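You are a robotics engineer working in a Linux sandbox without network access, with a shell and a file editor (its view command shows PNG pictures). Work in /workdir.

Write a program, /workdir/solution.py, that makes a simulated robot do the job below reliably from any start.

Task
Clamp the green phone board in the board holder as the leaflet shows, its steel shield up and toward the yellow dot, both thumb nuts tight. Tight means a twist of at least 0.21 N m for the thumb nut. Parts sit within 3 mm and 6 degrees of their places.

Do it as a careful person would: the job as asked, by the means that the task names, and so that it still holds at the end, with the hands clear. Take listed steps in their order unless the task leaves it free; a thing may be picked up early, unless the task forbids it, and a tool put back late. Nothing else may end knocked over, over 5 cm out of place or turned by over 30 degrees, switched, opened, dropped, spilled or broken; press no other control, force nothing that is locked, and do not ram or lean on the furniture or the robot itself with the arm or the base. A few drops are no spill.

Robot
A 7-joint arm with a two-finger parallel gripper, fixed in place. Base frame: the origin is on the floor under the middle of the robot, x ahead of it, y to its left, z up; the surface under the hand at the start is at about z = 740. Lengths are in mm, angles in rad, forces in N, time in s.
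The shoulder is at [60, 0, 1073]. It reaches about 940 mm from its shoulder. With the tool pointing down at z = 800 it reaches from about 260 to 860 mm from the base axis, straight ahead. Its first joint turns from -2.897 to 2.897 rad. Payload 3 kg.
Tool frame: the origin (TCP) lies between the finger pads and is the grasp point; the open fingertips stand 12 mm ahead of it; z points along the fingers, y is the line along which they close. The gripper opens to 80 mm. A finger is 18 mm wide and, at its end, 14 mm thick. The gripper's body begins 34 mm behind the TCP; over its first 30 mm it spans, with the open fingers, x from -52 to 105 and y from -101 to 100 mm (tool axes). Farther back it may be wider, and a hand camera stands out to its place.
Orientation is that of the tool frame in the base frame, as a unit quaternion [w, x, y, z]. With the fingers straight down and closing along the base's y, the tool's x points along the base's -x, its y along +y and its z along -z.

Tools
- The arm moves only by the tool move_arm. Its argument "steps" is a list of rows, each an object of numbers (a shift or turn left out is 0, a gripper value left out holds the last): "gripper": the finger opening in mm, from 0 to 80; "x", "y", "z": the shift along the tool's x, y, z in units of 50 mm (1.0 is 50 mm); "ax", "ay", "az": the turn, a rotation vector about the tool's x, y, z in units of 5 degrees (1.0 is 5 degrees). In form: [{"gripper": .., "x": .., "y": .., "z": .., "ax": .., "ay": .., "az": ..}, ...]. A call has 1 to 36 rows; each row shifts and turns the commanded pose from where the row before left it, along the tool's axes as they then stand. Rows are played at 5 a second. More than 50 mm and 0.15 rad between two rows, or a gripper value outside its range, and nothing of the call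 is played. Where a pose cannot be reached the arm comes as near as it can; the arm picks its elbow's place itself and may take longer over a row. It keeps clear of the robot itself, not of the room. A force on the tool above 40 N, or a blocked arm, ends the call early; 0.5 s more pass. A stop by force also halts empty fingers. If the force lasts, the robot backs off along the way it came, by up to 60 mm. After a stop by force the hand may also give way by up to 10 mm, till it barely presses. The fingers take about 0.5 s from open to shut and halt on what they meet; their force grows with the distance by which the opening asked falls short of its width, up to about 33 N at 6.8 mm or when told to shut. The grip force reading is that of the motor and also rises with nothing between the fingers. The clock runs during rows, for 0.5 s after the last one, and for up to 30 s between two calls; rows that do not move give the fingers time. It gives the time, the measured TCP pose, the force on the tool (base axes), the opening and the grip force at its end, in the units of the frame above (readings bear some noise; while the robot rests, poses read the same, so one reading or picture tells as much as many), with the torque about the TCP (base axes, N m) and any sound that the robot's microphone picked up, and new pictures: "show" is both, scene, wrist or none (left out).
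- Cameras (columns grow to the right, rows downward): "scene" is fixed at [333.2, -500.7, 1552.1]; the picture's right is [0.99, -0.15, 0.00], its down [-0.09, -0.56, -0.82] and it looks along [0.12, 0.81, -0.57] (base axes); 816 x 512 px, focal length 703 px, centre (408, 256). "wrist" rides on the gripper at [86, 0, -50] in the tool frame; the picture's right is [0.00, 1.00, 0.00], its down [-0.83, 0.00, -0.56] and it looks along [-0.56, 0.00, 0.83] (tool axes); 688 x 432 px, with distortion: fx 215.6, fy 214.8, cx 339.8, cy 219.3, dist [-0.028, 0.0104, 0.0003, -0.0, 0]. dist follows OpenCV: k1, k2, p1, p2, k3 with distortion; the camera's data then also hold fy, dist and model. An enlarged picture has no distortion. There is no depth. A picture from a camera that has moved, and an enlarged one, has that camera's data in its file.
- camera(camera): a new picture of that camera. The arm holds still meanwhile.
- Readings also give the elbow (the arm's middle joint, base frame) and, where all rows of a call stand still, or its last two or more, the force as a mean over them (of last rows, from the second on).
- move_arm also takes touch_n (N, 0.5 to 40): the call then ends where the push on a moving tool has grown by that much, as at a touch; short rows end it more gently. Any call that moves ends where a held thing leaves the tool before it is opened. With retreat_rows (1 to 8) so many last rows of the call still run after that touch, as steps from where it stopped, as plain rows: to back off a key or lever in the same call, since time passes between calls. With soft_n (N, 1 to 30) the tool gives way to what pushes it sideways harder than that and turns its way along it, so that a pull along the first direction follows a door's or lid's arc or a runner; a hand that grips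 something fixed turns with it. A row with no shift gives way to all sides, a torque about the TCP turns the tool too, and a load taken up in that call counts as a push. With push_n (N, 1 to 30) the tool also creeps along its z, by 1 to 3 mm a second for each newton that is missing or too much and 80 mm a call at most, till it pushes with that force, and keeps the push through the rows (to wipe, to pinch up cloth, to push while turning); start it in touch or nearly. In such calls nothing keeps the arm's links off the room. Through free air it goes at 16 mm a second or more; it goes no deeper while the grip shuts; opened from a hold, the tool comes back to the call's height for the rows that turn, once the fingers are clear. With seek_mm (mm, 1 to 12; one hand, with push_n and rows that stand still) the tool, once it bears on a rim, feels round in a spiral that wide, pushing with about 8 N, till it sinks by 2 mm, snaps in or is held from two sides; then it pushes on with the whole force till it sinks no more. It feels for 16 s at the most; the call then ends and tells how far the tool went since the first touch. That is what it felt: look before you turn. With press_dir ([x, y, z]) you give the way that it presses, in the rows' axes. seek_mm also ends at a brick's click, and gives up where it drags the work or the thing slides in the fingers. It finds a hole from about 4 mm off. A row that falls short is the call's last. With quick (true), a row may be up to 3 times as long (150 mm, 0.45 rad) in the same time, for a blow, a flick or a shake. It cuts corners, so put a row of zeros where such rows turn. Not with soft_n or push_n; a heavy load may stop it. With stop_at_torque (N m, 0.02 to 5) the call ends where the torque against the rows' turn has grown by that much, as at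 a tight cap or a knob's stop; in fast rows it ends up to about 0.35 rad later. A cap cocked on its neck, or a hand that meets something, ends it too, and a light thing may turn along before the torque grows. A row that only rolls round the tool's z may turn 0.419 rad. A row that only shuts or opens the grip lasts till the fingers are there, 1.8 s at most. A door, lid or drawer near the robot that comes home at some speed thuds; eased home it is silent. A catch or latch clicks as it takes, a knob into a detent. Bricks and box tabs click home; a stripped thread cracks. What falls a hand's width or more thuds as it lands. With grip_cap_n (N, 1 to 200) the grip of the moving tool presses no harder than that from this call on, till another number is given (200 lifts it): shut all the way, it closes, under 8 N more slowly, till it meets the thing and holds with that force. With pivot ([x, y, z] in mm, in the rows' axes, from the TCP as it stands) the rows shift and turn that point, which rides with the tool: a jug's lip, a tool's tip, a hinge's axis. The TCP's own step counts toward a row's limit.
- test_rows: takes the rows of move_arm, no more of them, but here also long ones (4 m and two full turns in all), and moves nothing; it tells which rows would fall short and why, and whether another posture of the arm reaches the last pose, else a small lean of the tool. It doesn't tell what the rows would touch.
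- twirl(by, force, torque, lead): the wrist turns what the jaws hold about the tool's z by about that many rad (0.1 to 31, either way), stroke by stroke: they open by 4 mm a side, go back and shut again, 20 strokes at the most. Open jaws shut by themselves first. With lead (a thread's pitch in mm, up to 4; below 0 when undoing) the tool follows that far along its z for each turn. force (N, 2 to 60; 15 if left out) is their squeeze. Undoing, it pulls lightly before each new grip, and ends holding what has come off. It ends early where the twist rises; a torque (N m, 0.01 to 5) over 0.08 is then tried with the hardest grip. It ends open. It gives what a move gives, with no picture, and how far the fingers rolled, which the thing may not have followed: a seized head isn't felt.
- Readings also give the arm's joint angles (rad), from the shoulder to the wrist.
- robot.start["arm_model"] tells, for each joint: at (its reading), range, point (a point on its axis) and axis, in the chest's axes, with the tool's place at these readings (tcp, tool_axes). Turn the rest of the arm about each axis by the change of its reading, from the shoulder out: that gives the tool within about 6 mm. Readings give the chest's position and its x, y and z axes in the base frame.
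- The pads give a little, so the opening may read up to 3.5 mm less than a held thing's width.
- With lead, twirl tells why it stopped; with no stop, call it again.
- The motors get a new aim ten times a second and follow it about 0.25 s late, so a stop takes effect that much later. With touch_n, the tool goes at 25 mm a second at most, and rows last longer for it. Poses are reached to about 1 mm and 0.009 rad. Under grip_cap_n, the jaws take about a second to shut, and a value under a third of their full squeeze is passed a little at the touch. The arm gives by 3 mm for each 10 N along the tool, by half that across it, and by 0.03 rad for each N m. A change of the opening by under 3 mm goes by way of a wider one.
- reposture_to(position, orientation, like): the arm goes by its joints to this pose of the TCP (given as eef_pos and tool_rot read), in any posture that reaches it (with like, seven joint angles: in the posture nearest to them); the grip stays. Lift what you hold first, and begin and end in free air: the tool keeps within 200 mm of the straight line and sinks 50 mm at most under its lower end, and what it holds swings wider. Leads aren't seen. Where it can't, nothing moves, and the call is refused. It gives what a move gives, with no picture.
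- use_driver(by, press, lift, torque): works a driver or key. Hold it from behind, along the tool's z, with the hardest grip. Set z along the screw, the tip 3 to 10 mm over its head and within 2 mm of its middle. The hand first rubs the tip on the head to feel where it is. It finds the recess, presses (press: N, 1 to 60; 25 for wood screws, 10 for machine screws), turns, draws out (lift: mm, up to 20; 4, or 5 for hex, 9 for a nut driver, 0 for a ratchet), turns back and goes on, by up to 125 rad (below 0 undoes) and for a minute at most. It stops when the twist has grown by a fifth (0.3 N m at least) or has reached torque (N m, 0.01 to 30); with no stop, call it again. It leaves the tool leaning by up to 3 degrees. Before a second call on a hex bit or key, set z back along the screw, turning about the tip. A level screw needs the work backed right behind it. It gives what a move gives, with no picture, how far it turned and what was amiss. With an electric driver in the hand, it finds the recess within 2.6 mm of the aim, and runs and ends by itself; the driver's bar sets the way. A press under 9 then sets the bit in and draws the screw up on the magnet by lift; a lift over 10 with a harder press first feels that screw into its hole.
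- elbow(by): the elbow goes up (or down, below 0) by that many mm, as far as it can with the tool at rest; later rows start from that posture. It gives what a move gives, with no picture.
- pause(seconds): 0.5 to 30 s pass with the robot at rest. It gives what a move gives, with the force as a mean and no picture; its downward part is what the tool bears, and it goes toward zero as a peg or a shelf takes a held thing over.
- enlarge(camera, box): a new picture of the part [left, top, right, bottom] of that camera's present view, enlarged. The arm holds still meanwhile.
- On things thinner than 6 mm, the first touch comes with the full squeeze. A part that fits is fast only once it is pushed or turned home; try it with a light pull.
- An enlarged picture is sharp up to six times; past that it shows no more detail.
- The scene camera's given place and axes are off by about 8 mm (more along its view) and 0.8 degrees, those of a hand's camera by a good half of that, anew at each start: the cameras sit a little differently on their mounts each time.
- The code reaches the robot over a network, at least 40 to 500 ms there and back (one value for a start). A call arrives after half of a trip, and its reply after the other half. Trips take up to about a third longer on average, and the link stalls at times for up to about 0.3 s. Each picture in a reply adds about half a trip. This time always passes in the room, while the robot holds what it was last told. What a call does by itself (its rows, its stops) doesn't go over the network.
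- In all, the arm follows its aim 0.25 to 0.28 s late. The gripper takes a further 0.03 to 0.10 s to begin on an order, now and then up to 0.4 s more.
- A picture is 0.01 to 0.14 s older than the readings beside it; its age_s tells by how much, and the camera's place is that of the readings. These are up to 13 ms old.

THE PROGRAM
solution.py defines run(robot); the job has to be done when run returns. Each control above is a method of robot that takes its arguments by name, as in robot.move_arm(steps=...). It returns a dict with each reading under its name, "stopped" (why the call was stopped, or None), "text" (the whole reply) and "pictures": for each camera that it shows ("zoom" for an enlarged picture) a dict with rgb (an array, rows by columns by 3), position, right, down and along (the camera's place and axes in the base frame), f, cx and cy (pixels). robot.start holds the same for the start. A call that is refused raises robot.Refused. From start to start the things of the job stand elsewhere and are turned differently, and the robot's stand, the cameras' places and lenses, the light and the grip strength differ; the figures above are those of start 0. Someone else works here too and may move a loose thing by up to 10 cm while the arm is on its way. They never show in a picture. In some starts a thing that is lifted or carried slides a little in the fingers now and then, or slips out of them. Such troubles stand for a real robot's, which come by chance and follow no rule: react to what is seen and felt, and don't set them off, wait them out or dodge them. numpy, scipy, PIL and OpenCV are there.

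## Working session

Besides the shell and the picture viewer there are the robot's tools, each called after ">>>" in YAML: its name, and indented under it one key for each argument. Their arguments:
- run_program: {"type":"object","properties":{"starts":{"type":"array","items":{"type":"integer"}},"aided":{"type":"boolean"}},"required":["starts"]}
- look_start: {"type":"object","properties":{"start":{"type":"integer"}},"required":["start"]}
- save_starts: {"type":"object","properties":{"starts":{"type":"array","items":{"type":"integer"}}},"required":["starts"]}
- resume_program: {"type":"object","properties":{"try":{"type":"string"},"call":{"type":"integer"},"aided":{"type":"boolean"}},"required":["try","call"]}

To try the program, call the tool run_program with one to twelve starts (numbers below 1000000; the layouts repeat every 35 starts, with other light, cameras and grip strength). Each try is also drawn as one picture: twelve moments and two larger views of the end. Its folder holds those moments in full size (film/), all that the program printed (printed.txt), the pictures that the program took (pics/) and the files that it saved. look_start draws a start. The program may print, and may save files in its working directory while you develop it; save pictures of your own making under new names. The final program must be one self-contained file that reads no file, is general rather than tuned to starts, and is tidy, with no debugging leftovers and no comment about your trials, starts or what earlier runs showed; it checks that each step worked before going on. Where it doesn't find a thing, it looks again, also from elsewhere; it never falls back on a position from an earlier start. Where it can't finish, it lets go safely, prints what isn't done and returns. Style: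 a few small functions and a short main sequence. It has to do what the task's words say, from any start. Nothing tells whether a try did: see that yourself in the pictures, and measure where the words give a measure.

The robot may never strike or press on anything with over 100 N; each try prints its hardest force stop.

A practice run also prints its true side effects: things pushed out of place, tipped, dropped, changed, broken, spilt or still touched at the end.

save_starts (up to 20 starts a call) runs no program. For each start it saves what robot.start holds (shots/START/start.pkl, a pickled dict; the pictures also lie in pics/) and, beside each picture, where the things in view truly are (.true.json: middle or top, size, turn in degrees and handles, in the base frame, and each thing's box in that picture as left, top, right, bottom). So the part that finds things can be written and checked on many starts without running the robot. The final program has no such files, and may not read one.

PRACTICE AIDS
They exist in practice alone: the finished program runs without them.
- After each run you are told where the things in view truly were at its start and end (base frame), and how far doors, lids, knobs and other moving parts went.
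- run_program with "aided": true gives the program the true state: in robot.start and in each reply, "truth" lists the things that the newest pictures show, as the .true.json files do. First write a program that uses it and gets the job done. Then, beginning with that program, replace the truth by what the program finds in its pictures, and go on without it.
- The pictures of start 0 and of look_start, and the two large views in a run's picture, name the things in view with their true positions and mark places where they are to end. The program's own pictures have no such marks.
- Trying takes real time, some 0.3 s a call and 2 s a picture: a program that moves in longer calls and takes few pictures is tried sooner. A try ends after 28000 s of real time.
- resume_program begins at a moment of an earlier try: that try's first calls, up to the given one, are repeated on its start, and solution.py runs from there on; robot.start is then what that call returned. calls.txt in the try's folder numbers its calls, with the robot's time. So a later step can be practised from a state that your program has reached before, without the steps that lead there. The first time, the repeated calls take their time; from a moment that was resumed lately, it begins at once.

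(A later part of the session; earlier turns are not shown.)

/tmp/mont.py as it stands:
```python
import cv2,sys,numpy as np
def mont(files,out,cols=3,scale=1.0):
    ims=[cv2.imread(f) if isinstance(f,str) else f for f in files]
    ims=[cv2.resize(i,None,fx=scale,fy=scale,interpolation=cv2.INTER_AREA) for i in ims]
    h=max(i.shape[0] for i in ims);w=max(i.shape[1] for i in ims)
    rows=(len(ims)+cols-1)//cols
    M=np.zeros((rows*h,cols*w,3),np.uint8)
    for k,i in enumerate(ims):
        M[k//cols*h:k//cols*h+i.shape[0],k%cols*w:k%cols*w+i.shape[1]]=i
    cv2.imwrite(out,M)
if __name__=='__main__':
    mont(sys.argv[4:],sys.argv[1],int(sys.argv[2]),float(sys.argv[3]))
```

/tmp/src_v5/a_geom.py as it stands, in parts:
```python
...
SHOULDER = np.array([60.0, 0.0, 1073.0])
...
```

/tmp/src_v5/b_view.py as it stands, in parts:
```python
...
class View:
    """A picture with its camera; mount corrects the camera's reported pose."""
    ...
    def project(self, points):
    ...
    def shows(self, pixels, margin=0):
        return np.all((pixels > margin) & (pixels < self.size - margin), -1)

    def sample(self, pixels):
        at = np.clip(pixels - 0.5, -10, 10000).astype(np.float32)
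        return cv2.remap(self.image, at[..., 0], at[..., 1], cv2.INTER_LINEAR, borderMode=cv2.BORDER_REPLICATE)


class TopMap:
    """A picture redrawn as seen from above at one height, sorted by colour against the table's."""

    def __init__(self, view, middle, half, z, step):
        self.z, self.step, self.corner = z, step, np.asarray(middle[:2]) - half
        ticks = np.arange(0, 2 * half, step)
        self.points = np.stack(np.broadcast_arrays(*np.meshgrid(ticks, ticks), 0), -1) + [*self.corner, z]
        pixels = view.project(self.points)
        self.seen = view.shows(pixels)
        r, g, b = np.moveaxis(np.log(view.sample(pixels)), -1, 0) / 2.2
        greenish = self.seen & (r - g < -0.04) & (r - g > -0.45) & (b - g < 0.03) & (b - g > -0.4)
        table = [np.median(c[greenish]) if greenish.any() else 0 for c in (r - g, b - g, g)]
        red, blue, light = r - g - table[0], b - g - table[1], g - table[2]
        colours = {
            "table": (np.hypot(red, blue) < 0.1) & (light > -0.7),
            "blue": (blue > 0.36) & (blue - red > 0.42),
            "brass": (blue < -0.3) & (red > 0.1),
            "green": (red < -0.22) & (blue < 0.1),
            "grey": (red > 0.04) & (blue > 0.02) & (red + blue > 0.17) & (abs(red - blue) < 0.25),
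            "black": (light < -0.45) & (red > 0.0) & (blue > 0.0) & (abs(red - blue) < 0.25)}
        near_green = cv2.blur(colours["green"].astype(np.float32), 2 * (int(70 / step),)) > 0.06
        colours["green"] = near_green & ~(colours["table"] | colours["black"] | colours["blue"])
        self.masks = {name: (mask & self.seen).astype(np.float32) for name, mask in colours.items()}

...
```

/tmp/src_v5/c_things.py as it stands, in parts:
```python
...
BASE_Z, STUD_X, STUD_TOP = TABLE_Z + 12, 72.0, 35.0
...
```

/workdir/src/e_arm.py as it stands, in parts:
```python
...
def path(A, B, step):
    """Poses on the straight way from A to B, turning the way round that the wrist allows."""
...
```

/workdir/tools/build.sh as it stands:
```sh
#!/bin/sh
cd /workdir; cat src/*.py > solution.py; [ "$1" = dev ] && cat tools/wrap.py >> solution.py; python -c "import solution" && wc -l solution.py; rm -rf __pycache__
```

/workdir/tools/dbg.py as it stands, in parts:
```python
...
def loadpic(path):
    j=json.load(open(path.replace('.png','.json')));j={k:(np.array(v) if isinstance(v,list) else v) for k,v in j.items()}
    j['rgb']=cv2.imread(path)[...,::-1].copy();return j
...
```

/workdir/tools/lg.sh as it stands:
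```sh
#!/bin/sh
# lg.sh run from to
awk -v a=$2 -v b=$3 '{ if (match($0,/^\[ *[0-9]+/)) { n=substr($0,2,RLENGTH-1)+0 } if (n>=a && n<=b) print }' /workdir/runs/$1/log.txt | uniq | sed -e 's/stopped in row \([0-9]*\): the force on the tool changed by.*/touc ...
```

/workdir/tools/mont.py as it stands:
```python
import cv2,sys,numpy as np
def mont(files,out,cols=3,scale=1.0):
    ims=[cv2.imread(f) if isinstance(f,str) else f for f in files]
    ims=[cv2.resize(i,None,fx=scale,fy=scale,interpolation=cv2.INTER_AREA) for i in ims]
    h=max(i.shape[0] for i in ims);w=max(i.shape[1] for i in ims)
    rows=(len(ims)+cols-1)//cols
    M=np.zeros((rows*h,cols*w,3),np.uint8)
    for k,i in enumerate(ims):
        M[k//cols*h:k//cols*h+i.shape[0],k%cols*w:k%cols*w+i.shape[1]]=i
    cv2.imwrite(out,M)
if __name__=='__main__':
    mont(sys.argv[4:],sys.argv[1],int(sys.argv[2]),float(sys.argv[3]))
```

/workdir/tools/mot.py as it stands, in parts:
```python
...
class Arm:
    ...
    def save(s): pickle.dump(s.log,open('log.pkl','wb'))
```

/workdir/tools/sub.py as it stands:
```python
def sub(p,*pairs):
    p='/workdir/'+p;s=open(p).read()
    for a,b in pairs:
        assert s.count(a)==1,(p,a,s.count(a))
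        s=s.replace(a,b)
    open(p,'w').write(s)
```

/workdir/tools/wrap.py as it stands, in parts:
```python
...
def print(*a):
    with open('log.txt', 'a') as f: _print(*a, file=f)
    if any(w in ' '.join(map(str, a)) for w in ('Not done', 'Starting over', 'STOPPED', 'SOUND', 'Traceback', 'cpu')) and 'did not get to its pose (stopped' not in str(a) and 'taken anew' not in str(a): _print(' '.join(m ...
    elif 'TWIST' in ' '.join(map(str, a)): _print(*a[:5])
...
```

View /tmp/m.png

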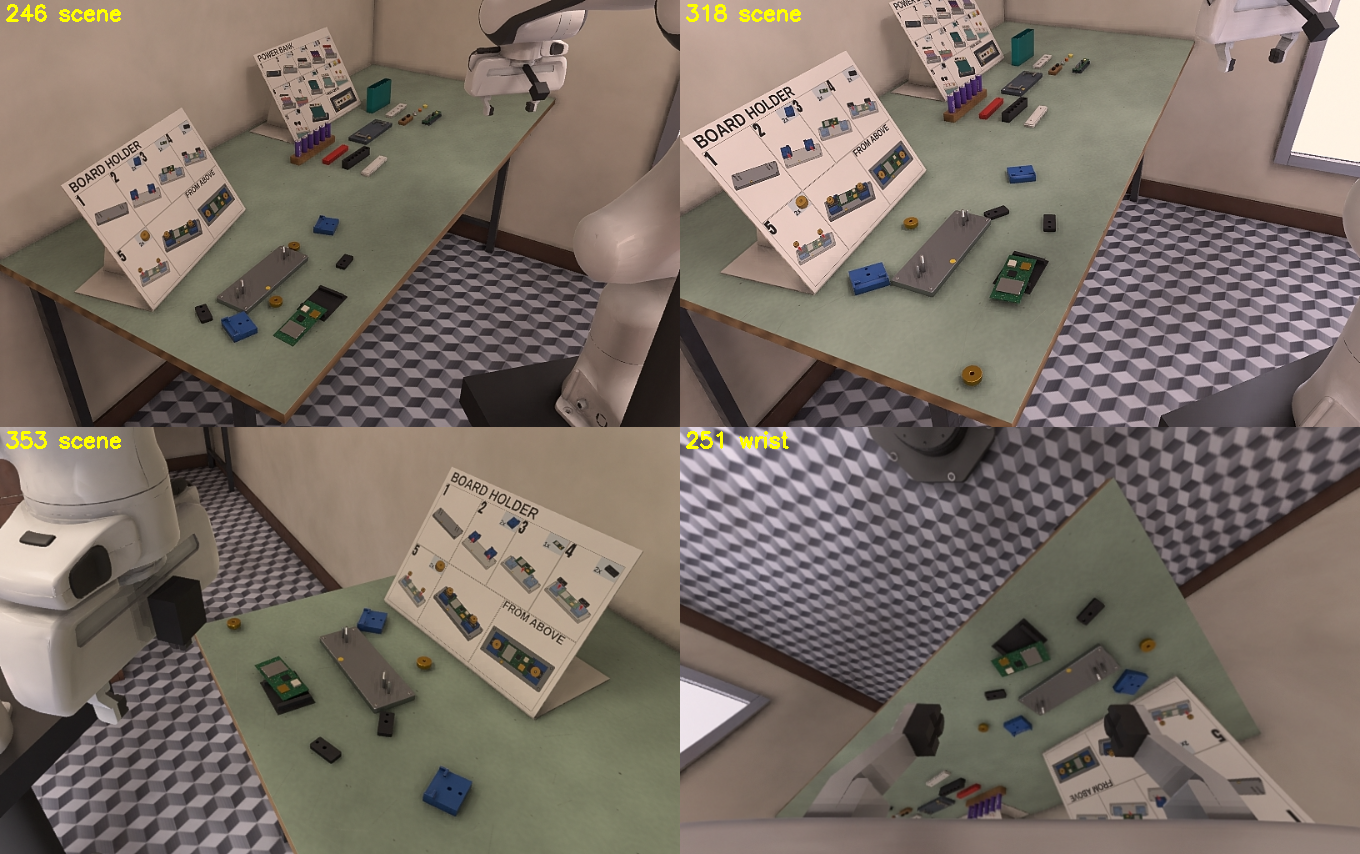

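```bash
cd /workdir; export OMP_NUM_THREADS=1 OPENBLAS_NUM_THREADS=1; cat > tools/tcol.py <<'E'
exec(open('/workdir/tools/dbg.py').read())
from multiprocessing import Pool
R0=pickle.load(open('/tmp/screen.pkl','rb'))
ref={k:np.median([r['c'][0][1:] for r in R0 if r['s']%35==k],0) for k in range(35)}
def chroma(view,middle,half,z,step):
    t=np.arange(0,2*half,step);P=np.stack(np.broadcast_arrays(*np.meshgrid(t,t),0),-1)+[*(np.asarray(middle[:2])-half),z]
    px=view.project(P);seen=view.shows(px);r,g,b=np.moveaxis(np.log(view.sample(px)),-1,0)/2.2
    return np.stack([r-g,b-g,g],-1)[seen],P[seen]
def table_colour(c,lo=85,hi=95):
    order=np.argsort(-c[:,:2].sum(1));n=len(c);col=np.median(c[order[n*lo//100:n*hi//100]],0)
    for _ in range(3): col=np.median(c[np.linalg.norm((c-col)[:,:2],axis=1)<0.08],0)
    return col
def one(s):
    st=pickle.load(open(f'/workdir/shots/{s}/start.pkl','rb'));out=[s]
    for cam,args in (('scene',(SHOULDER,950,BASE_Z,8)),('wrist',(ref[s%35],450,750,4))):
        c,P=chroma(View(st['pictures'][cam]),*args)
        col=table_colour(c);share=(np.linalg.norm((c-col)[:,:2],axis=1)<0.1).mean()
        out+=[*col,share]
    return out
if __name__=='__main__':
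    S=sorted(int(os.path.basename(p)) for p in glob.glob('/workdir/shots/*'))
    with Pool(2) as P:R=np.array(P.map(one,S))
    np.save('/tmp/tcol.npy',R)
    for k,n in enumerate('s:r-g s:b-g s:g s:share w:r-g w:b-g w:g w:share'.split(),1):
        o=R[np.argsort(R[:,k])];print(n,'med',np.median(R[:,k]).round(2),[(int(r[0]),round(float(r[k]),2)) for r in o[:5]],[(int(r[0]),round(float(r[k]),2)) for r in o[-6:]])
    for k,n in ((1,'scene'),(5,'wrist')):
        v=R[:,k]+R[:,k+1];print(n,'sum',v.min().round(2),np.median(v).round(2),v.max().round(2), R[np.argsort(v)[-4:],0])
E
time python tools/tcol.py
```

```text
s:r-g med -0.1 [(292, -0.22), (312, -0.2), (354, -0.2), (314, -0.2), (230, -0.2)] [(206, -0.03), (216, -0.02), (353, -0.02), (318, 0.01), (246, 0.01), (265, 0.07)]
s:b-g med -0.09 [(353, -0.21), (243, -0.19), (246, -0.17), (218, -0.17), (319, -0.17)] [(245, -0.01), (312, -0.01), (240, -0.0), (247, 0.0), (292, 0.0), (226, 0.02)]
s:g med -0.07 [(252, -0.39), (240, -0.37), (269, -0.36), (248, -0.33), (230, -0.33)] [(4, 0.19), (267, 0.21), (26, 0.25), (234, 0.29), (0, 0.32), (287, 0.34)]
s:share med 0.26 [(315, 0.11), (245, 0.11), (268, 0.11), (233, 0.11), (210, 0.11)] [(10, 0.47), (212, 0.47), (211, 0.48), (11, 0.5), (265, 0.6), (290, 0.66)]
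w:r-g med -0.1 [(316, -0.38), (68, -0.2), (324, -0.2), (292, -0.2), (242, -0.19)] [(305, -0.04), (336, -0.03), (272, -0.03), (257, -0.03), (251, -0.02), (246, -0.02)]
w:b-g med -0.09 [(353, -0.18), (243, -0.18), (264, -0.17), (208, -0.17), (355, -0.16)] [(14, -0.02), (358, -0.01), (31, -0.01), (240, -0.01), (292, -0.0), (316, 0.07)]
w:g med -0.07 [(310, -0.43), (343, -0.4), (326, -0.37), (266, -0.36), (227, -0.34)] [(267, 0.18), (223, 0.2), (216, 0.27), (356, 0.28), (0, 0.3), (31, 0.31)]
w:share med 0.44 [(286, 0.3), (34, 0.3), (349, 0.31), (319, 0.31), (308, 0.32)] [(343, 0.58), (29, 0.58), (4, 0.6), (246, 0.62), (136, 0.63), (262, 0.63)]
scene sum -0.26 -0.2 0.04 [301. 216. 318. 265.]
wrist sum -0.3 -0.19 -0.12 [ 31. 257. 336. 210.]
real	0m4.909s
user	0m7.893s
sys	0m0.921s
```

```bash
cd /workdir; export OMP_NUM_THREADS=1 OPENBLAS_NUM_THREADS=1; python - <<'E'
import cv2,numpy as np
ims=[]
for s,c in ((265,'scene'),(290,'scene'),(315,'scene'),(316,'wrist')):
    im=cv2.resize(cv2.imread(f'shots/{s}/pics/000_{c}.png'),(600,377));cv2.putText(im,f'{s} {c}',(5,20),0,.7,(0,255,255),2);ims.append(im)
cv2.imwrite('/tmp/m.png',np.vstack([np.hstack(ims[:2]),np.hstack(ims[2:])]))
E
```

```text
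(no output)
```

View /tmp/m.png

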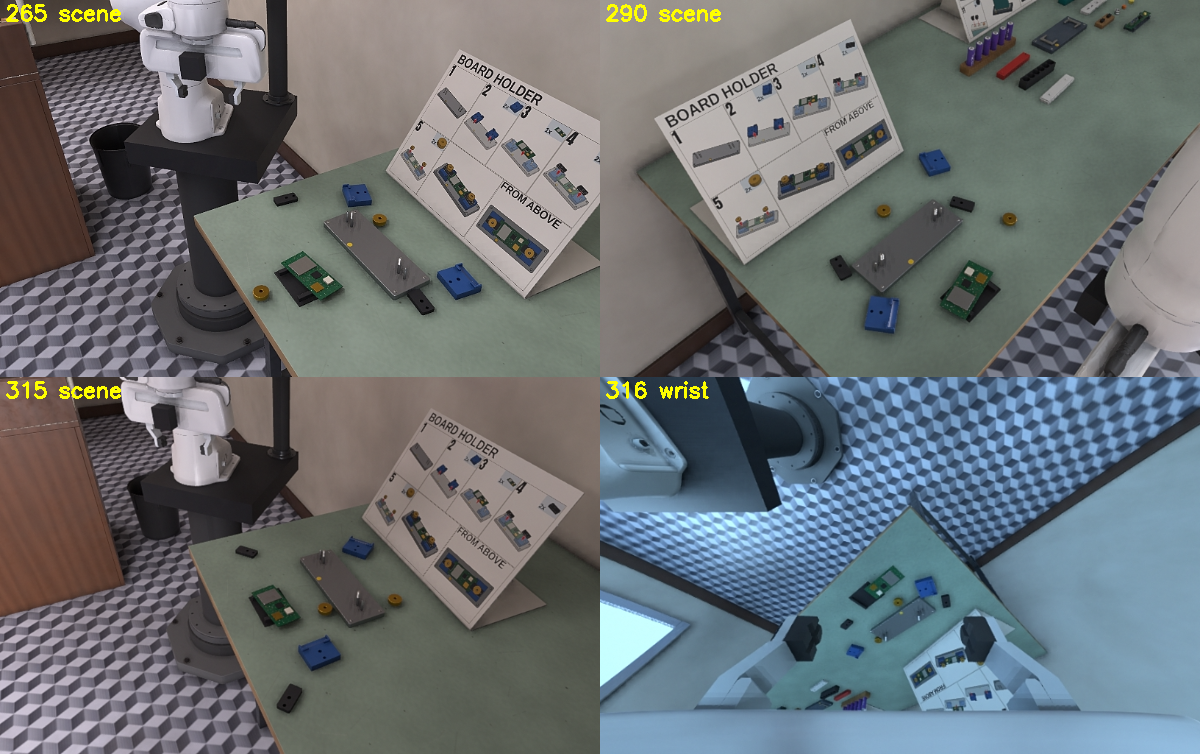

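```bash
cd /workdir; export OMP_NUM_THREADS=1 OPENBLAS_NUM_THREADS=1; python - <<'E'
exec(open('tools/sub.py').read())
sub('src/b_view.py',
('''class TopMap:
''','''def table_colour(colours):
    """Of colours given as (red less green, blue less green, green), the greenest one that is common, whatever the light."""
    some = colours[::len(colours) // 1000 + 1]
    counts = (np.linalg.norm(some[:, None, :2] - some[:, :2], axis=-1) < 0.04).sum(1)
    colour = min(some[counts > 0.08 * counts.max()], key=lambda colour: colour[0] + colour[1])
    for _ in range(4):
        colour = np.median(some[np.linalg.norm(some[:, :2] - colour[:2], axis=1) < 0.07], 0)
    return colour


class TopMap:
'''),
('''        greenish = self.seen & (r - g < -0.04) & (r - g > -0.45) & (b - g < 0.03) & (b - g > -0.4)
        table = [np.median(c[greenish]) if greenish.any() else 0 for c in (r - g, b - g, g)]
        red, blue, light = r - g - table[0], b - g - table[1], g - table[2]
''','''        cells = np.stack([r - g, b - g, g], -1)
        red, blue, light = np.moveaxis(cells - table_colour(cells[self.seen]), -1, 0)
'''))
s=open('tools/tcol.py').read()
a=s.index('def table_colour');b=s.index('def one')
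open('tools/tcol.py','w').write(s[:a]+s[b:])
E
python tools/tcol.py; cp /tmp/screen.pkl /tmp/screen0.pkl; python tools/screen.py;  python - <<'E'
import pickle,numpy as np
R=pickle.load(open('/tmp/screen.pkl','rb'))
ref={k:np.median([r['c'][0][1:] for r in R if r['s']%35==k],0) for k in range(35)}
print([ (r['s'],round(float(r['c'][0][0]),2)) for r in sorted(R,key=lambda r:r['c'][0][0])[:8]], max(np.hypot(*(np.array(r['c'][0][1:])-ref[r['s']%35])) for r in R), max(r['c'][1][0] for r in R))
E
```

```text
s:r-g med -0.1 [(292, -0.22), (312, -0.2), (354, -0.2), (314, -0.2), (230, -0.2)] [(103, -0.03), (206, -0.03), (216, -0.02), (353, -0.02), (318, 0.01), (246, 0.01)]
s:b-g med -0.09 [(353, -0.21), (243, -0.19), (218, -0.17), (246, -0.17), (319, -0.17)] [(245, -0.01), (312, -0.01), (240, -0.0), (247, 0.0), (292, 0.0), (226, 0.02)]
s:g med -0.07 [(252, -0.39), (240, -0.37), (269, -0.36), (248, -0.33), (230, -0.32)] [(4, 0.19), (267, 0.21), (26, 0.25), (234, 0.29), (0, 0.32), (287, 0.34)]
s:share med 0.26 [(265, 0.08), (315, 0.11), (245, 0.11), (268, 0.11), (233, 0.11)] [(255, 0.46), (10, 0.47), (212, 0.47), (211, 0.48), (11, 0.5), (290, 0.66)]
w:r-g med -0.1 [(316, -0.38), (68, -0.2), (324, -0.2), (292, -0.2), (242, -0.19)] [(305, -0.04), (336, -0.03), (272, -0.03), (257, -0.03), (251, -0.02), (246, -0.02)]
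w:b-g med -0.09 [(353, -0.18), (243, -0.18), (208, -0.17), (264, -0.17), (355, -0.16)] [(327, -0.02), (358, -0.01), (31, -0.01), (240, -0.01), (292, -0.0), (316, 0.07)]
w:g med -0.07 [(310, -0.43), (343, -0.4), (326, -0.37), (266, -0.36), (227, -0.34)] [(267, 0.18), (223, 0.2), (216, 0.27), (356, 0.28), (0, 0.31), (31, 0.31)]
w:share med 0.44 [(286, 0.29), (34, 0.3), (349, 0.31), (319, 0.31), (308, 0.32)] [(343, 0.58), (29, 0.58), (4, 0.6), (246, 0.62), (136, 0.63), (262, 0.63)]
scene sum -0.26 -0.19 -0.12 [206. 301. 216. 318.]
wrist sum -0.3 -0.19 -0.12 [257.  31. 336. 210.]
[(298, 0.65), (228, 0.71), (18, 0.71), (297, 0.76), (235, 0.76), (227, 0.76), (263, 0.77), (30, 0.77)] 48.16637831516918 0.64439744
```

```bash
cd /workdir; export OMP_NUM_THREADS=1 OPENBLAS_NUM_THREADS=1; cat > tools/tcol2.py <<'E'
exec(open('/workdir/tools/tcol.py').read().split('def one')[0])
def ratios(c):
    col=table_colour(c);some=c[::len(c)//1000+1]
    counts=(np.linalg.norm(some[:,None,:2]-some[:,:2],axis=-1)<0.04).sum(1);d=np.linalg.norm(some[:,:2]-col[:2],axis=1)
    greener=(some[:,:2].sum(1)<col[:2].sum())&(d>0.11)
    return counts[d<0.05].max()/counts.max(), (counts[greener].max() if greener.any() else 0)/counts.max(), col
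out=[]
for p in glob.glob('/workdir/shots/*'):
    st=pickle.load(open(p+'/start.pkl','rb'));out.append((*ratios(chroma(View(st['pictures']['scene']),SHOULDER,950,BASE_Z,4)[0])[:2],int(p.split('/')[-1])))
o=np.array(out);print('scene table ratio min',o[np.argsort(o[:,0])[:4]].round(3),'greener max',o[np.argsort(-o[:,1])[:3]].round(3))
for kind,half,step in (('near',230,2),('look',450,2),('dot',120,1)):
    out=[]
    for d in glob.glob('/workdir/runs/02[0-7]_*')+glob.glob('/workdir/runs/031_*'):
        s=int(d.split('start')[1]);fs=sorted(glob.glob(d+'/pics/*.png'),key=lambda f:int(os.path.basename(f).split('_')[0]))
        w=[k for k,f in enumerate(fs) if 'wrist' in f and '000_' not in f]
        if len(w)<3: continue
        f=fs[w[0]] if kind=='near' else fs[w[2]] if kind=='look' else fs[w[1]+1]
        a,b,col=ratios(chroma(View(loadpic(f)),ref[s%35],half,BASE_Z,step)[0]);out.append((a,b,s,col[0]+col[1]))
    o=np.array(out);print(kind,len(o),'table min',o[np.argsort(o[:,0])[:2]].round(3).tolist(),'greener max',o[np.argsort(-o[:,1])[:3]].round(3).tolist(),o[:,3].min(),o[:,3].max())
E
python tools/tcol2.py
```

```text
scene table ratio min [[  0.17   0.   233.  ]
 [  0.2    0.01 265.  ]
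 [  0.23   0.01 268.  ]
 [  0.25   0.   315.  ]] greener max [[  0.79   0.02 352.  ]
 [  0.84   0.02 294.  ]
 [  0.69   0.02 240.  ]]
near 68 table min [[1.0, 0.007, 91.0, -0.198], [1.0, 0.011, 105.0, -0.181]] greener max [[1.0, 0.021, 68.0, -0.222], [1.0, 0.019, 83.0, -0.167], [1.0, 0.016, 30.0, -0.193]] -0.2395550161600113 -0.14481878280639648
look 68 table min [[1.0, 0.007, 91.0, -0.195], [1.0, 0.007, 105.0, -0.184]] greener max [[1.0, 0.012, 89.0, -0.196], [1.0, 0.012, 50.0, -0.182], [1.0, 0.01, 31.0, -0.148]] -0.23818375170230865 -0.1174074113368988
dot 68 table min [[1.0, 0.009, 91.0, -0.201], [1.0, 0.028, 105.0, -0.184]] greener max [[1.0, 0.042, 106.0, -0.245], [1.0, 0.037, 77.0, -0.215], [1.0, 0.036, 70.0, -0.226]] -0.24463912844657898 -0.1454031765460968
```

```bash
cd /workdir; tools/build.sh dev
```

```text
1193 solution.py
```

>>> run_program:
  starts: [316,246,251,318,353,289,287,275,206,273,310,298]

```text
start 316: the program ran to its end; ended at 780 s after 319 calls; force stops 0; side effects: none; picture: runs/040_start316/film.png
truly, at the start (base frame, mm): jaw block middle [379.0, 591.0, 749.0], turned -69.0 degrees; clamp bar middle [436.0, 657.0, 744.0], turned 14.0 degrees; jaw block middle [697.0, 348.0, 749.0], turned -118.0 degrees; clamp bar middle [544.0, 339.0, 744.0], turned 140.0 degrees; green phone board middle [362.0, 473.0, 750.0], turned -49.0 degrees; thumb nut middle [622.0, 442.0, 747.0], turned 43.0 degrees; thumb nut middle [434.0, 511.0, 747.0], turned -19.0 degrees
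truly, at the end (base frame, mm): jaw block middle [573.0, 474.0, 761.0], turned -45.0 degrees; clamp bar middle [573.0, 474.0, 770.0], turned -45.0 degrees; jaw block middle [474.0, 573.0, 761.0], turned 136.0 degrees; clamp bar middle [474.0, 572.0, 770.0], turned 135.0 degrees; green phone board middle [524.0, 523.0, 767.0], turned -45.0 degrees; thumb nut middle [574.0, 472.0, 780.0], turned 33.0 degrees; thumb nut middle [472.0, 574.0, 780.0], turned 60.0 degrees; board holder leaflet middle [697.0, 727.0, 873.0], turned -32.0 degrees
[102  155.2]   STOPPED move_arm stopped in row 7: the held thing left the tool; the commanded pose is now the measured one
Starting over: the phone board did not come along
[176  273.9]   STOPPED move_arm stopped in row 7: the held thing left the tool; the commanded pose is now the measured one
Starting over: the clamp bar did not come along
[257  544.7] TWIST 0.327 ff 23.2
[313  769.8] TWIST 0.34 ff 23.3
[319  779.8] cpu 55

start 246: the program ran to its end; ended at 766 s after 316 calls; force stops 0; side effects: none; picture: runs/040_start246/film.png
truly, at the start (base frame, mm): jaw block middle [379.0, 591.0, 749.0], turned -69.0 degrees; clamp bar middle [436.0, 657.0, 744.0], turned 14.0 degrees; jaw block middle [697.0, 348.0, 749.0], turned -118.0 degrees; clamp bar middle [544.0, 339.0, 744.0], turned 140.0 degrees; green phone board middle [362.0, 473.0, 750.0], turned -49.0 degrees; thumb nut middle [622.0, 442.0, 747.0], turned 43.0 degrees; thumb nut middle [434.0, 511.0, 747.0], turned -19.0 degrees
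truly, at the end (base frame, mm): jaw block middle [573.0, 474.0, 761.0], turned -45.0 degrees; clamp bar middle [474.0, 572.0, 770.0], turned 135.0 degrees; jaw block middle [474.0, 573.0, 761.0], turned 135.0 degrees; clamp bar middle [573.0, 473.0, 770.0], turned -45.0 degrees; green phone board middle [524.0, 522.0, 767.0], turned -45.0 degrees; thumb nut middle [574.0, 472.0, 780.0], turned 34.0 degrees; thumb nut middle [472.0, 574.0, 780.0], turned 33.0 degrees; board holder leaflet middle [697.0, 727.0, 873.0], turned -32.0 degrees
[239  508.8] TWIST 0.353 ff 28.8
[310  754.6] TWIST 0.33 ff 24.4
[316  765.5] cpu 46

start 251: the program ran to its end; ended at 840 s after 319 calls; force stops 0; side effects: none; picture: runs/040_start251/film.png
truly, at the start (base frame, mm): jaw block middle [625.0, 559.0, 749.0], turned 75.0 degrees; clamp bar middle [454.0, 437.0, 744.0], turned -33.0 degrees; jaw block middle [784.0, 310.0, 749.0], turned -145.0 degrees; clamp bar middle [668.0, 257.0, 744.0], turned -76.0 degrees; green phone board middle [557.0, 314.0, 755.0], turned -64.0 degrees; thumb nut middle [521.0, 560.0, 747.0], turned 163.0 degrees; thumb nut middle [790.0, 219.0, 747.0], turned 174.0 degrees
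truly, at the end (base frame, mm): jaw block middle [580.0, 467.0, 761.0], turned 135.0 degrees; clamp bar middle [679.0, 368.0, 770.0], turned -47.0 degrees; jaw block middle [679.0, 368.0, 761.0], turned -45.0 degrees; clamp bar middle [580.0, 466.0, 770.0], turned 135.0 degrees; green phone board middle [630.0, 417.0, 767.0], turned -45.0 degrees; thumb nut middle [579.0, 468.0, 780.0], turned -2.0 degrees; thumb nut middle [680.0, 366.0, 780.0], turned -148.0 degrees; board holder leaflet middle [830.0, 595.0, 873.0], turned -40.0 degrees
[247  569.8] TWIST 0.38 ff 37.4
[313  828.4] TWIST 0.41 ff 37.7
[319  840.2] cpu 45

start 318: the program ran to its end; ended at 874 s after 318 calls; force stops 0; side effects: none; picture: runs/040_start318/film.png
truly, at the start (base frame, mm): jaw block middle [568.0, 522.0, 749.0], turned 3.0 degrees; clamp bar middle [597.0, 172.0, 744.0], turned 155.0 degrees; jaw block middle [787.0, 154.0, 749.0], turned -13.0 degrees; clamp bar middle [670.0, 255.0, 744.0], turned 100.0 degrees; green phone board middle [468.0, 297.0, 755.0], turned -38.0 degrees; thumb nut middle [695.0, 422.0, 747.0], turned -125.0 degrees; thumb nut middle [309.0, 422.0, 747.0], turned 105.0 degrees
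truly, at the end (base frame, mm): jaw block middle [544.0, 431.0, 761.0], turned 134.0 degrees; clamp bar middle [644.0, 332.0, 770.0], turned -45.0 degrees; jaw block middle [644.0, 332.0, 761.0], turned -45.0 degrees; clamp bar middle [545.0, 432.0, 770.0], turned 135.0 degrees; green phone board middle [594.0, 381.0, 767.0], turned -44.0 degrees; thumb nut middle [543.0, 433.0, 780.0], turned -96.0 degrees; thumb nut middle [645.0, 331.0, 780.0], turned 120.0 degrees; board holder leaflet middle [791.0, 552.0, 873.0], turned -39.0 degrees
[250  605.6] TWIST 0.34 ff 25.4
[312  862.4] TWIST 0.363 ff 25.0
[318  874.1] cpu 54

start 353: the program ran to its end; ended at 1230 s after 481 calls; force stops 0; side effects: none; picture: runs/040_start353/film.png
truly, at the start (base frame, mm): jaw block middle [568.0, 522.0, 749.0], turned 3.0 degrees; clamp bar middle [597.0, 172.0, 744.0], turned 155.0 degrees; jaw block middle [787.0, 154.0, 749.0], turned -13.0 degrees; clamp bar middle [670.0, 255.0, 744.0], turned 100.0 degrees; green phone board middle [468.0, 297.0, 755.0], turned -38.0 degrees; thumb nut middle [695.0, 422.0, 747.0], turned -125.0 degrees; thumb nut middle [309.0, 422.0, 747.0], turned 105.0 degrees
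truly, at the end (base frame, mm): jaw block middle [545.0, 432.0, 761.0], turned 135.0 degrees; clamp bar middle [644.0, 332.0, 770.0], turned -45.0 degrees; jaw block middle [644.0, 332.0, 761.0], turned -46.0 degrees; clamp bar middle [545.0, 431.0, 770.0], turned 135.0 degrees; green phone board middle [594.0, 382.0, 767.0], turned -45.0 degrees; thumb nut middle [543.0, 433.0, 780.0], turned -97.0 degrees; thumb nut middle [645.0, 331.0, 780.0], turned 81.0 degrees; board holder leaflet middle [791.0, 552.0, 873.0], turned -39.0 degrees
[ 68  105.8]   STOPPED move_arm stopped in row 17: the held thing left the tool; the commanded pose is now the measured one
Starting over: the fingers met something beside the jaw block
[116  218.5]   STOPPED move_arm stopped in row 17: the held thing left the tool; the commanded pose is now the measured one
Starting over: the jaw block is not seen where it should be
Starting over: the jaw block is not seen where it should be
[251  578.0]   STOPPED move_arm stopped in row 14: the held thing left the tool; the commanded pose is now the measured one
[417  985.1] TWIST 0.373 ff 37.0
[475 1219.7] TWIST 0.343 ff 36.9
[481 1230.1] cpu 357

start 289: the program ran to its end; ended at 764 s after 320 calls; force stops 0; side effects: none; picture: runs/040_start289/film.png
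truly, at the start (base frame, mm): jaw block middle [378.0, 704.0, 749.0], turned 88.0 degrees; clamp bar middle [521.0, 724.0, 744.0], turned -76.0 degrees; jaw block middle [599.0, 313.0, 749.0], turned -49.0 degrees; clamp bar middle [503.0, 340.0, 744.0], turned 135.0 degrees; green phone board middle [427.0, 483.0, 755.0], turned -39.0 degrees; thumb nut middle [533.0, 480.0, 747.0], turned -19.0 degrees; thumb nut middle [291.0, 548.0, 747.0], turned -156.0 degrees
truly, at the end (base frame, mm): jaw block middle [474.0, 643.0, 761.0], turned 135.0 degrees; clamp bar middle [474.0, 644.0, 770.0], turned 135.0 degrees; jaw block middle [573.0, 544.0, 761.0], turned -45.0 degrees; clamp bar middle [573.0, 544.0, 770.0], turned -45.0 degrees; green phone board middle [524.0, 594.0, 767.0], turned -45.0 degrees; thumb nut middle [574.0, 543.0, 780.0], turned -147.0 degrees; thumb nut middle [472.0, 645.0, 780.0], turned 175.0 degrees; board holder leaflet middle [771.0, 728.0, 873.0], turned -35.0 degrees
Starting over: the jaw block is not seen where it should be
[253  524.8] TWIST 0.413 ff 29.8
[314  753.9] TWIST 0.4 ff 30.4
[320  764.0] cpu 68

start 287: the program ran to its end; ended at 852 s after 322 calls; force stops 0; side effects: none; picture: runs/040_start287/film.png
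truly, at the start (base frame, mm): jaw block middle [416.0, 692.0, 749.0], turned 99.0 degrees; clamp bar middle [309.0, 567.0, 744.0], turned -175.0 degrees; jaw block middle [518.0, 321.0, 749.0], turned 139.0 degrees; clamp bar middle [682.0, 448.0, 744.0], turned 162.0 degrees; green phone board middle [450.0, 444.0, 752.0], turned -33.0 degrees; thumb nut middle [267.0, 525.0, 747.0], turned -114.0 degrees; thumb nut middle [567.0, 561.0, 747.0], turned -125.0 degrees
truly, at the end (base frame, mm): jaw block middle [538.0, 509.0, 761.0], turned -45.0 degrees; clamp bar middle [439.0, 609.0, 770.0], turned 135.0 degrees; jaw block middle [439.0, 608.0, 761.0], turned 135.0 degrees; clamp bar middle [537.0, 509.0, 770.0], turned -42.0 degrees; green phone board middle [488.0, 559.0, 767.0], turned -45.0 degrees; thumb nut middle [539.0, 508.0, 780.0], turned -123.0 degrees; thumb nut middle [437.0, 609.0, 780.0], turned 144.0 degrees; board holder leaflet middle [698.0, 756.0, 873.0], turned -36.0 degrees
[247  572.9] TWIST 0.427 ff 43.5
Starting over: the thumb nut has shifted in the fingers
[266  608.0]   STOPPED move_arm stopped in row 1: the held thing left the tool; the commanded pose is now the measured one
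[316  840.6] TWIST 0.337 ff 43.6
[322  852.3] cpu 68

start 275: the program ran to its end; ended at 852 s after 312 calls; force stops 0; side effects: none; picture: runs/040_start275/film.png
truly, at the start (base frame, mm): jaw block middle [624.0, 274.0, 749.0], turned 125.0 degrees; clamp bar middle [469.0, 523.0, 744.0], turned -98.0 degrees; jaw block middle [632.0, 130.0, 749.0], turned 80.0 degrees; clamp bar middle [735.0, 414.0, 744.0], turned -105.0 degrees; green phone board middle [500.0, 350.0, 755.0], turned -37.0 degrees; thumb nut middle [511.0, 442.0, 747.0], turned -126.0 degrees; thumb nut middle [782.0, 322.0, 747.0], turned 89.0 degrees
truly, at the end (base frame, mm): jaw block middle [644.0, 403.0, 761.0], turned -45.0 degrees; clamp bar middle [644.0, 403.0, 770.0], turned -45.0 degrees; jaw block middle [544.0, 502.0, 761.0], turned 135.0 degrees; clamp bar middle [544.0, 503.0, 770.0], turned 135.0 degrees; green phone board middle [593.0, 453.0, 767.0], turned -45.0 degrees; thumb nut middle [543.0, 503.0, 780.0], turned -102.0 degrees; thumb nut middle [645.0, 402.0, 780.0], turned 130.0 degrees; board holder leaflet middle [811.0, 583.0, 873.0], turned -49.0 degrees
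[243  584.5] TWIST 0.323 ff 34.1
[306  839.5] TWIST 0.383 ff 34.4
[312  851.6] cpu 45

start 206: the program ran to its end; ended at 801 s after 338 calls; force stops 0; side effects: none; picture: runs/040_start206/film.png
truly, at the start (base frame, mm): jaw block middle [97.0, 669.0, 749.0], turned -39.0 degrees; clamp bar middle [93.0, 554.0, 744.0], turned -174.0 degrees; jaw block middle [413.0, 537.0, 749.0], turned -5.0 degrees; clamp bar middle [122.0, 372.0, 744.0], turned -25.0 degrees; green phone board middle [134.0, 479.0, 743.0], turned -20.0 degrees; thumb nut middle [491.0, 454.0, 747.0], turned -172.0 degrees; thumb nut middle [402.0, 424.0, 747.0], turned -42.0 degrees
truly, at the end (base frame, mm): jaw block middle [180.0, 590.0, 761.0], turned -179.0 degrees; clamp bar middle [180.0, 590.0, 770.0], turned -180.0 degrees; jaw block middle [320.0, 590.0, 761.0], turned 0.0 degrees; clamp bar middle [320.0, 590.0, 770.0], turned 0.0 degrees; green phone board middle [251.0, 590.0, 767.0], turned 0.0 degrees; thumb nut middle [178.0, 590.0, 780.0], turned -110.0 degrees; thumb nut middle [322.0, 590.0, 780.0], turned -9.0 degrees; board holder leaflet middle [270.0, 874.0, 873.0], turned 0.0 degrees
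Starting over: the phone board is not seen where it should be
[271  554.3] TWIST 0.41 ff 36.7
[332  791.1] TWIST 0.333 ff 36.9
[338  801.1] cpu 62

start 273: the program ran to its end; ended at 742 s after 283 calls; force stops 0; side effects: none; picture: runs/040_start273/film.png
truly, at the start (base frame, mm): jaw block middle [228.0, 767.0, 749.0], turned 70.0 degrees; clamp bar middle [459.0, 615.0, 744.0], turned 156.0 degrees; jaw block middle [563.0, 592.0, 749.0], turned 119.0 degrees; clamp bar middle [515.0, 679.0, 744.0], turned -163.0 degrees; green phone board middle [285.0, 553.0, 751.0], turned -9.0 degrees; thumb nut middle [124.0, 566.0, 747.0], turned -93.0 degrees; thumb nut middle [192.0, 691.0, 747.0], turned -47.0 degrees
truly, at the end (base frame, mm): jaw block middle [280.0, 690.0, 761.0], turned 180.0 degrees; clamp bar middle [280.0, 690.0, 770.0], turned -180.0 degrees; jaw block middle [420.0, 690.0, 761.0], turned 0.0 degrees; clamp bar middle [420.0, 690.0, 770.0], turned 0.0 degrees; green phone board middle [350.0, 689.0, 767.0], turned 0.0 degrees; thumb nut middle [422.0, 690.0, 780.0], turned -81.0 degrees; thumb nut middle [278.0, 690.0, 780.0], turned 174.0 degrees; board holder leaflet middle [364.0, 958.0, 873.0], turned -1.0 degrees
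[218  494.8] TWIST 0.33 ff 35.6
[277  731.6] TWIST 0.333 ff 35.1
[283  742.1] cpu 45

start 310: the program ran to its end; ended at 897 s after 345 calls; force stops 0; side effects: none; picture: runs/040_start310/film.png
truly, at the start (base frame, mm): jaw block middle [624.0, 274.0, 749.0], turned 125.0 degrees; clamp bar middle [469.0, 523.0, 744.0], turned -98.0 degrees; jaw block middle [632.0, 130.0, 749.0], turned 80.0 degrees; clamp bar middle [735.0, 414.0, 744.0], turned -105.0 degrees; green phone board middle [500.0, 350.0, 755.0], turned -37.0 degrees; thumb nut middle [511.0, 442.0, 747.0], turned -126.0 degrees; thumb nut middle [782.0, 322.0, 747.0], turned 89.0 degrees
truly, at the end (base frame, mm): jaw block middle [643.0, 402.0, 761.0], turned -45.0 degrees; clamp bar middle [544.0, 502.0, 770.0], turned 135.0 degrees; jaw block middle [544.0, 501.0, 761.0], turned 134.0 degrees; clamp bar middle [644.0, 403.0, 770.0], turned -45.0 degrees; green phone board middle [594.0, 451.0, 767.0], turned -45.0 degrees; thumb nut middle [543.0, 503.0, 780.0], turned -89.0 degrees; thumb nut middle [645.0, 402.0, 780.0], turned 123.0 degrees; board holder leaflet middle [811.0, 583.0, 873.0], turned -49.0 degrees
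Starting over: the jaw block is not seen where it should be
[260  618.3] TWIST 0.393 ff 24.4
[339  883.8] TWIST 0.26 ff 22.9
[345  896.6] cpu 66

start 298: the program ran to its end; ended at 821 s after 323 calls; force stops 0; side effects: none; picture: runs/040_start298/film.png
truly, at the start (base frame, mm): jaw block middle [458.0, 491.0, 749.0], turned 53.0 degrees; clamp bar middle [554.0, 575.0, 744.0], turned 133.0 degrees; jaw block middle [709.0, 386.0, 749.0], turned 158.0 degrees; clamp bar middle [554.0, 398.0, 744.0], turned -15.0 degrees; green phone board middle [418.0, 363.0, 752.0], turned -48.0 degrees; thumb nut middle [389.0, 608.0, 747.0], turned -180.0 degrees; thumb nut middle [289.0, 509.0, 747.0], turned 4.0 degrees
truly, at the end (base frame, mm): jaw block middle [573.0, 474.0, 761.0], turned -45.0 degrees; clamp bar middle [473.0, 572.0, 770.0], turned 134.0 degrees; jaw block middle [474.0, 573.0, 761.0], turned 135.0 degrees; clamp bar middle [573.0, 473.0, 770.0], turned -45.0 degrees; green phone board middle [524.0, 523.0, 767.0], turned -45.0 degrees; thumb nut middle [574.0, 472.0, 780.0], turned 83.0 degrees; thumb nut middle [472.0, 574.0, 780.0], turned -30.0 degrees; board holder leaflet middle [774.0, 646.0, 873.0], turned -47.0 degrees
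[101  161.2]   STOPPED move_arm stopped in row 10: the held thing left the tool; the commanded pose is now the measured one
[121  196.2]   STOPPED move_arm stopped in row 7: the held thing left the tool; the commanded pose is now the measured one
Starting over: the phone board did not come along
[255  559.0] TWIST 0.363 ff 38.5
[317  809.7] TWIST 0.393 ff 37.3
[323  820.6] cpu 67
```

```bash
cd /workdir; tools/lg.sh 040_start353 56 300 190 | grep -v -E "settle|grasp" | head -90
```

```text
[ 58 82.8] survey jaw block [('block', -118, 81, -12, 48), ('board', -30, -149, 0, 7), ('p bar', 151, -146, -12, -160), ('p bar', 143, -36, -12, 145), ('b nut', -230, -174, -12, 44), ('b nut
[ 60 94.8] inspect [-118.69 80.65 -12 48.44 0 -0 ] moved [-0.32 0.5 0 0.08 0 -0 ] q=0.90/0.99
[ 63 100.7] feel 4 off [-0.41 1.54 0.3 ] F [0.0, -0.1, 0.1] [0.03, -0.02, -0.03] None
[ 66 105.8] feel 14 off [-0.3 0.4 0 ] F [0.3, 0.2, -1.4] [0.0, 0.0, -0.01] None
[ 67 105.8] hold [ 0.09 -0.58 14.8 -90.13 17.5 179.95] change [ 0.27 -0.22 0.52 -0.07 -0.05 -0.08] q=0.95/0.99 w 49.6
[ 68 105.8] STOPPED move_arm stopped in row 17: the held thing left the tool; the commanded pose is now the measured one
Starting over: the arm did not get to its pose (stopped in row 17: the held thing left the tool; the commanded pose is now the measured one)
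[ 68 110.1] LET GO q=0.95/0.99 [-118.74 81.57 13.39 48.31 -0.07 0.05] 0.0 28.9 [ -83.69 25.12 68.5 49.85 17.26 -179.74]
[ 78 119.4] survey jaw block [('block', -108, 60, 10, 124, 18, 180), ('board', -30, -149, 0, 7), ('p bar', 151, -146, -12, -160), ('p bar', 143, -36, -12, 145), ('b nut', -230, -174, -12, 71
[ 80 146.7] inspect [-107.84 60.78 9.07 123.82 19.28 179.75] moved [ 0.83 0.7 0.22 -0.01 -1.49 -0.14] q=0.89/0.98
[ 82 154.5] inspect [-108.89 60.32 8.53 123.91 17.61 179.99] moved [ 0.37 -1.13 0.44 -0.07 1.67 0.22] q=0.80/0.71
[ 84 162.6] inspect [-107.83 60.65 9.18 123.82 19.25 179.72] moved [-0.5 1.06 -0.52 0.09 -1.64 -0.25] q=0.89/0.98
[ 87 167.2] feel 4 off [ 0.34 -0.02 9.29] F [-0.7, 0.3, 1.7] [0.0, 0.04, -0.01] touch 6
Starting over: the fingers met something beside the jaw block
[106 196.7] survey jaw block [('block', -105, 58, -5, 124, 19, 0), ('board', -29, -150, 0, 7), ('p bar', 152, -147, -12, -160), ('p bar', 144, -36, -12, 145), ('b nut', 44, 100, -12, 55), ('
[108 208.9] inspect [-106.34 56.99 -3.64 124.51 19.36 -0.08] moved [-0.58 1.14 1.19 0.2 0.23 0.28] q=0.87/0.99
[112 215.1] feel 4 off [-0.15 -0.44 -0.16] F [0.8, 0.2, 0.2] [0.0, 0.0, -0.01] None
[114 218.5] feel 14 off [0.2 0.1 1.3] F [0.0, 0.1, -1.1] [-0.02, 0.01, 0.0] None
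[115 218.5] hold [ -0.74 0.1 13.3 179.94 -0.38 -179.74] change [ 0.12 0.15 -0.1 0.04 -0.3 0.18] q=0.87/0.98 w 57.9
[116 218.5] STOPPED move_arm stopped in row 17: the held thing left the tool; the commanded pose is now the measured one
Starting over: the arm did not get to its pose (stopped in row 17: the held thing left the tool; the commanded pose is now the measured one)
[116 222.7] LET GO q=0.87/0.98 [-106.52 57.13 22.23 124.5 19.07 0.11] 0.0 28.8 [ -69.27 -0.12 65.74 0.03 -0.57 -179.89]
[163 309.0] survey jaw block [('board', -30, -149, 0, 7), ('p bar', 151, -146, -12, -160), ('p bar', 143, -36, -12, 144), ('b nut', -230, -174, -12, 44), ('b nut', 43, 100, -12, 53), ('block
Starting over: the jaw block is not seen where it should be
[193 405.6] survey jaw block [('block', -102, 17, 9, -59, -26, 1), ('board', -30, -149, 0, 7), ('p bar', 151, -146, -12, -160), ('p bar', 143, -36, -12, 145), ('b nut', -230, -173, -12, 44),
Starting over: the jaw block is not seen where it should be
[242 521.4] survey jaw block [('board', -29, -149, 0, 7), ('p bar', 152, -146, -12, -160), ('p bar', 144, -36, -12, 145), ('b nut', 44, 100, -12, 55), ('b nut', -230, -174, -12, 46), ('block
[244 569.7] inspect [-98.06 10.63 14.76 121.25 36.45 -0.77] moved [-0.99 0.87 0.69 0.02 -0.14 0.25] q=0.90/0.98
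[247 574.7] feel 4 off [ 0.29 -0.54 -0.33] F [0.0, 0.5, -0.2] [-0.02, 0.01, -0.03] None
[249 578.0] feel 14 off [-0.6 0.4 -0.2] F [1.0, 0.1, -1.0] [0.02, 0.03, -0.01] None
[250 578.0] hold [ -0.08 0.07 12.66 -179.92 0.08 -179.85] change [-0.16 -0.49 0.48 0.06 0.05 -0.08] q=0.88/0.99 w 58.1
[251 578.0] STOPPED move_arm stopped in row 14: the held thing left the tool; the commanded pose is now the measured one
Starting over: the arm did not get to its pose (stopped in row 14: the held thing left the tool; the commanded pose is now the measured one)
[251 581.6] LET GO q=0.88/0.99 [-98.5 10.94 39.96 121.35 36.54 -0.8 ] 0.0 26.6 [ -79.53 5.05 69.57 -17.85 -11.51 -179.68]
[261 587.8] survey jaw block [('block', -112, 24, 0, 140, 15, -12), ('board', -30, -149, 0, 7), ('p bar', 151, -146, -12, -160), ('p bar', 143, -36, -12, 145), ('b nut', 43, 101, -12, 56), (
[263 599.1] inspect [-112.02 23.91 -0.41 139.49 14.28 -12.02] moved [-0.69 0.14 -0.09 -0.09 -0.27 -0.15] q=0.91/0.98
[266 604.2] feel 4 off [-0.43 -0.39 -0.35] F [0.7, 0.5, 0.2] [0.03, 0.0, 0.03] None
[268 607.5] feel 14 off [ 0.4 -0.6 0.3] F [0.4, 0.1, -0.7] [0.03, 0.01, 0.01] None
[269 607.5] hold [ -0.31 0.11 13.25 -179.93 0.24 -179.53] change [ 0.05 0.48 0.12 0.02 -0.09 0.33] q=0.85/0.98 w 57.9
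[271 611.4] hold [ -0.25 0.1 13.25 -179.91 0.26 -179.65] change [-0.06 -0.02 0 -0.02 0.01 -0.12] q=0.81/0.99 w 57.9
[276 619.7] feel 5 off [-0.27 -0.28 1.55] F [-0.4, 0.6, 0.8] [-0.04, -0.01, 0.03] None
[280 623.7] inspect [-70.11 -0.34 -0.04 179.98 0.04 0.02] moved [ 0.04 -0 -0.78 0.04 0.02 -0.06] q=0.83/0.78
[280 623.7] SEATED jaw block True [-70.11 -0.34 -0.04 179.98 0.04 0.02] q=0.83/0.78
[289 631.2] survey phone board [('board', -30, -149, 0, 7), ('p bar', 151, -146, -12, -160), ('p bar', 143, -36, -12, 145), ('b nut', -230, -174, -12, 43), ('b nut', 43, 100, -12, 60)] stand
[291 642.4] inspect [ -30.44 -149.25 0.04 7.11 0.03 0.28] moved [-0.57 0.11 0.17 -0.09 0.27 -0.72] q=0.87/0.82
[294 648.0] feel 4 off [-0.73 0.33 -0.3 ] F [0.1, 0.0, 0.2] [0.01, -0.01, -0.03] None
[297 653.0] feel 14 off [-0.2 -0.1 0.2] F [-0.7, 0.5, -0.4] [-0.01, -0.02, -0.02] None
[298 653.0] hold [ 14.92 -0.03 4.5 -0.14 -0.39 179.94] change [-0.44 0.37 0.11 0.39 0.43 0 ] q=0.82/0.77 w 48.9
[300 657.2] hold [ 14.87 -0.04 4.56 -0.25 -0.49 179.99] change [ 0.04 -0.03 -0.04 0.11 0.11 -0.05] q=0.83/0.78 w 48.9
```

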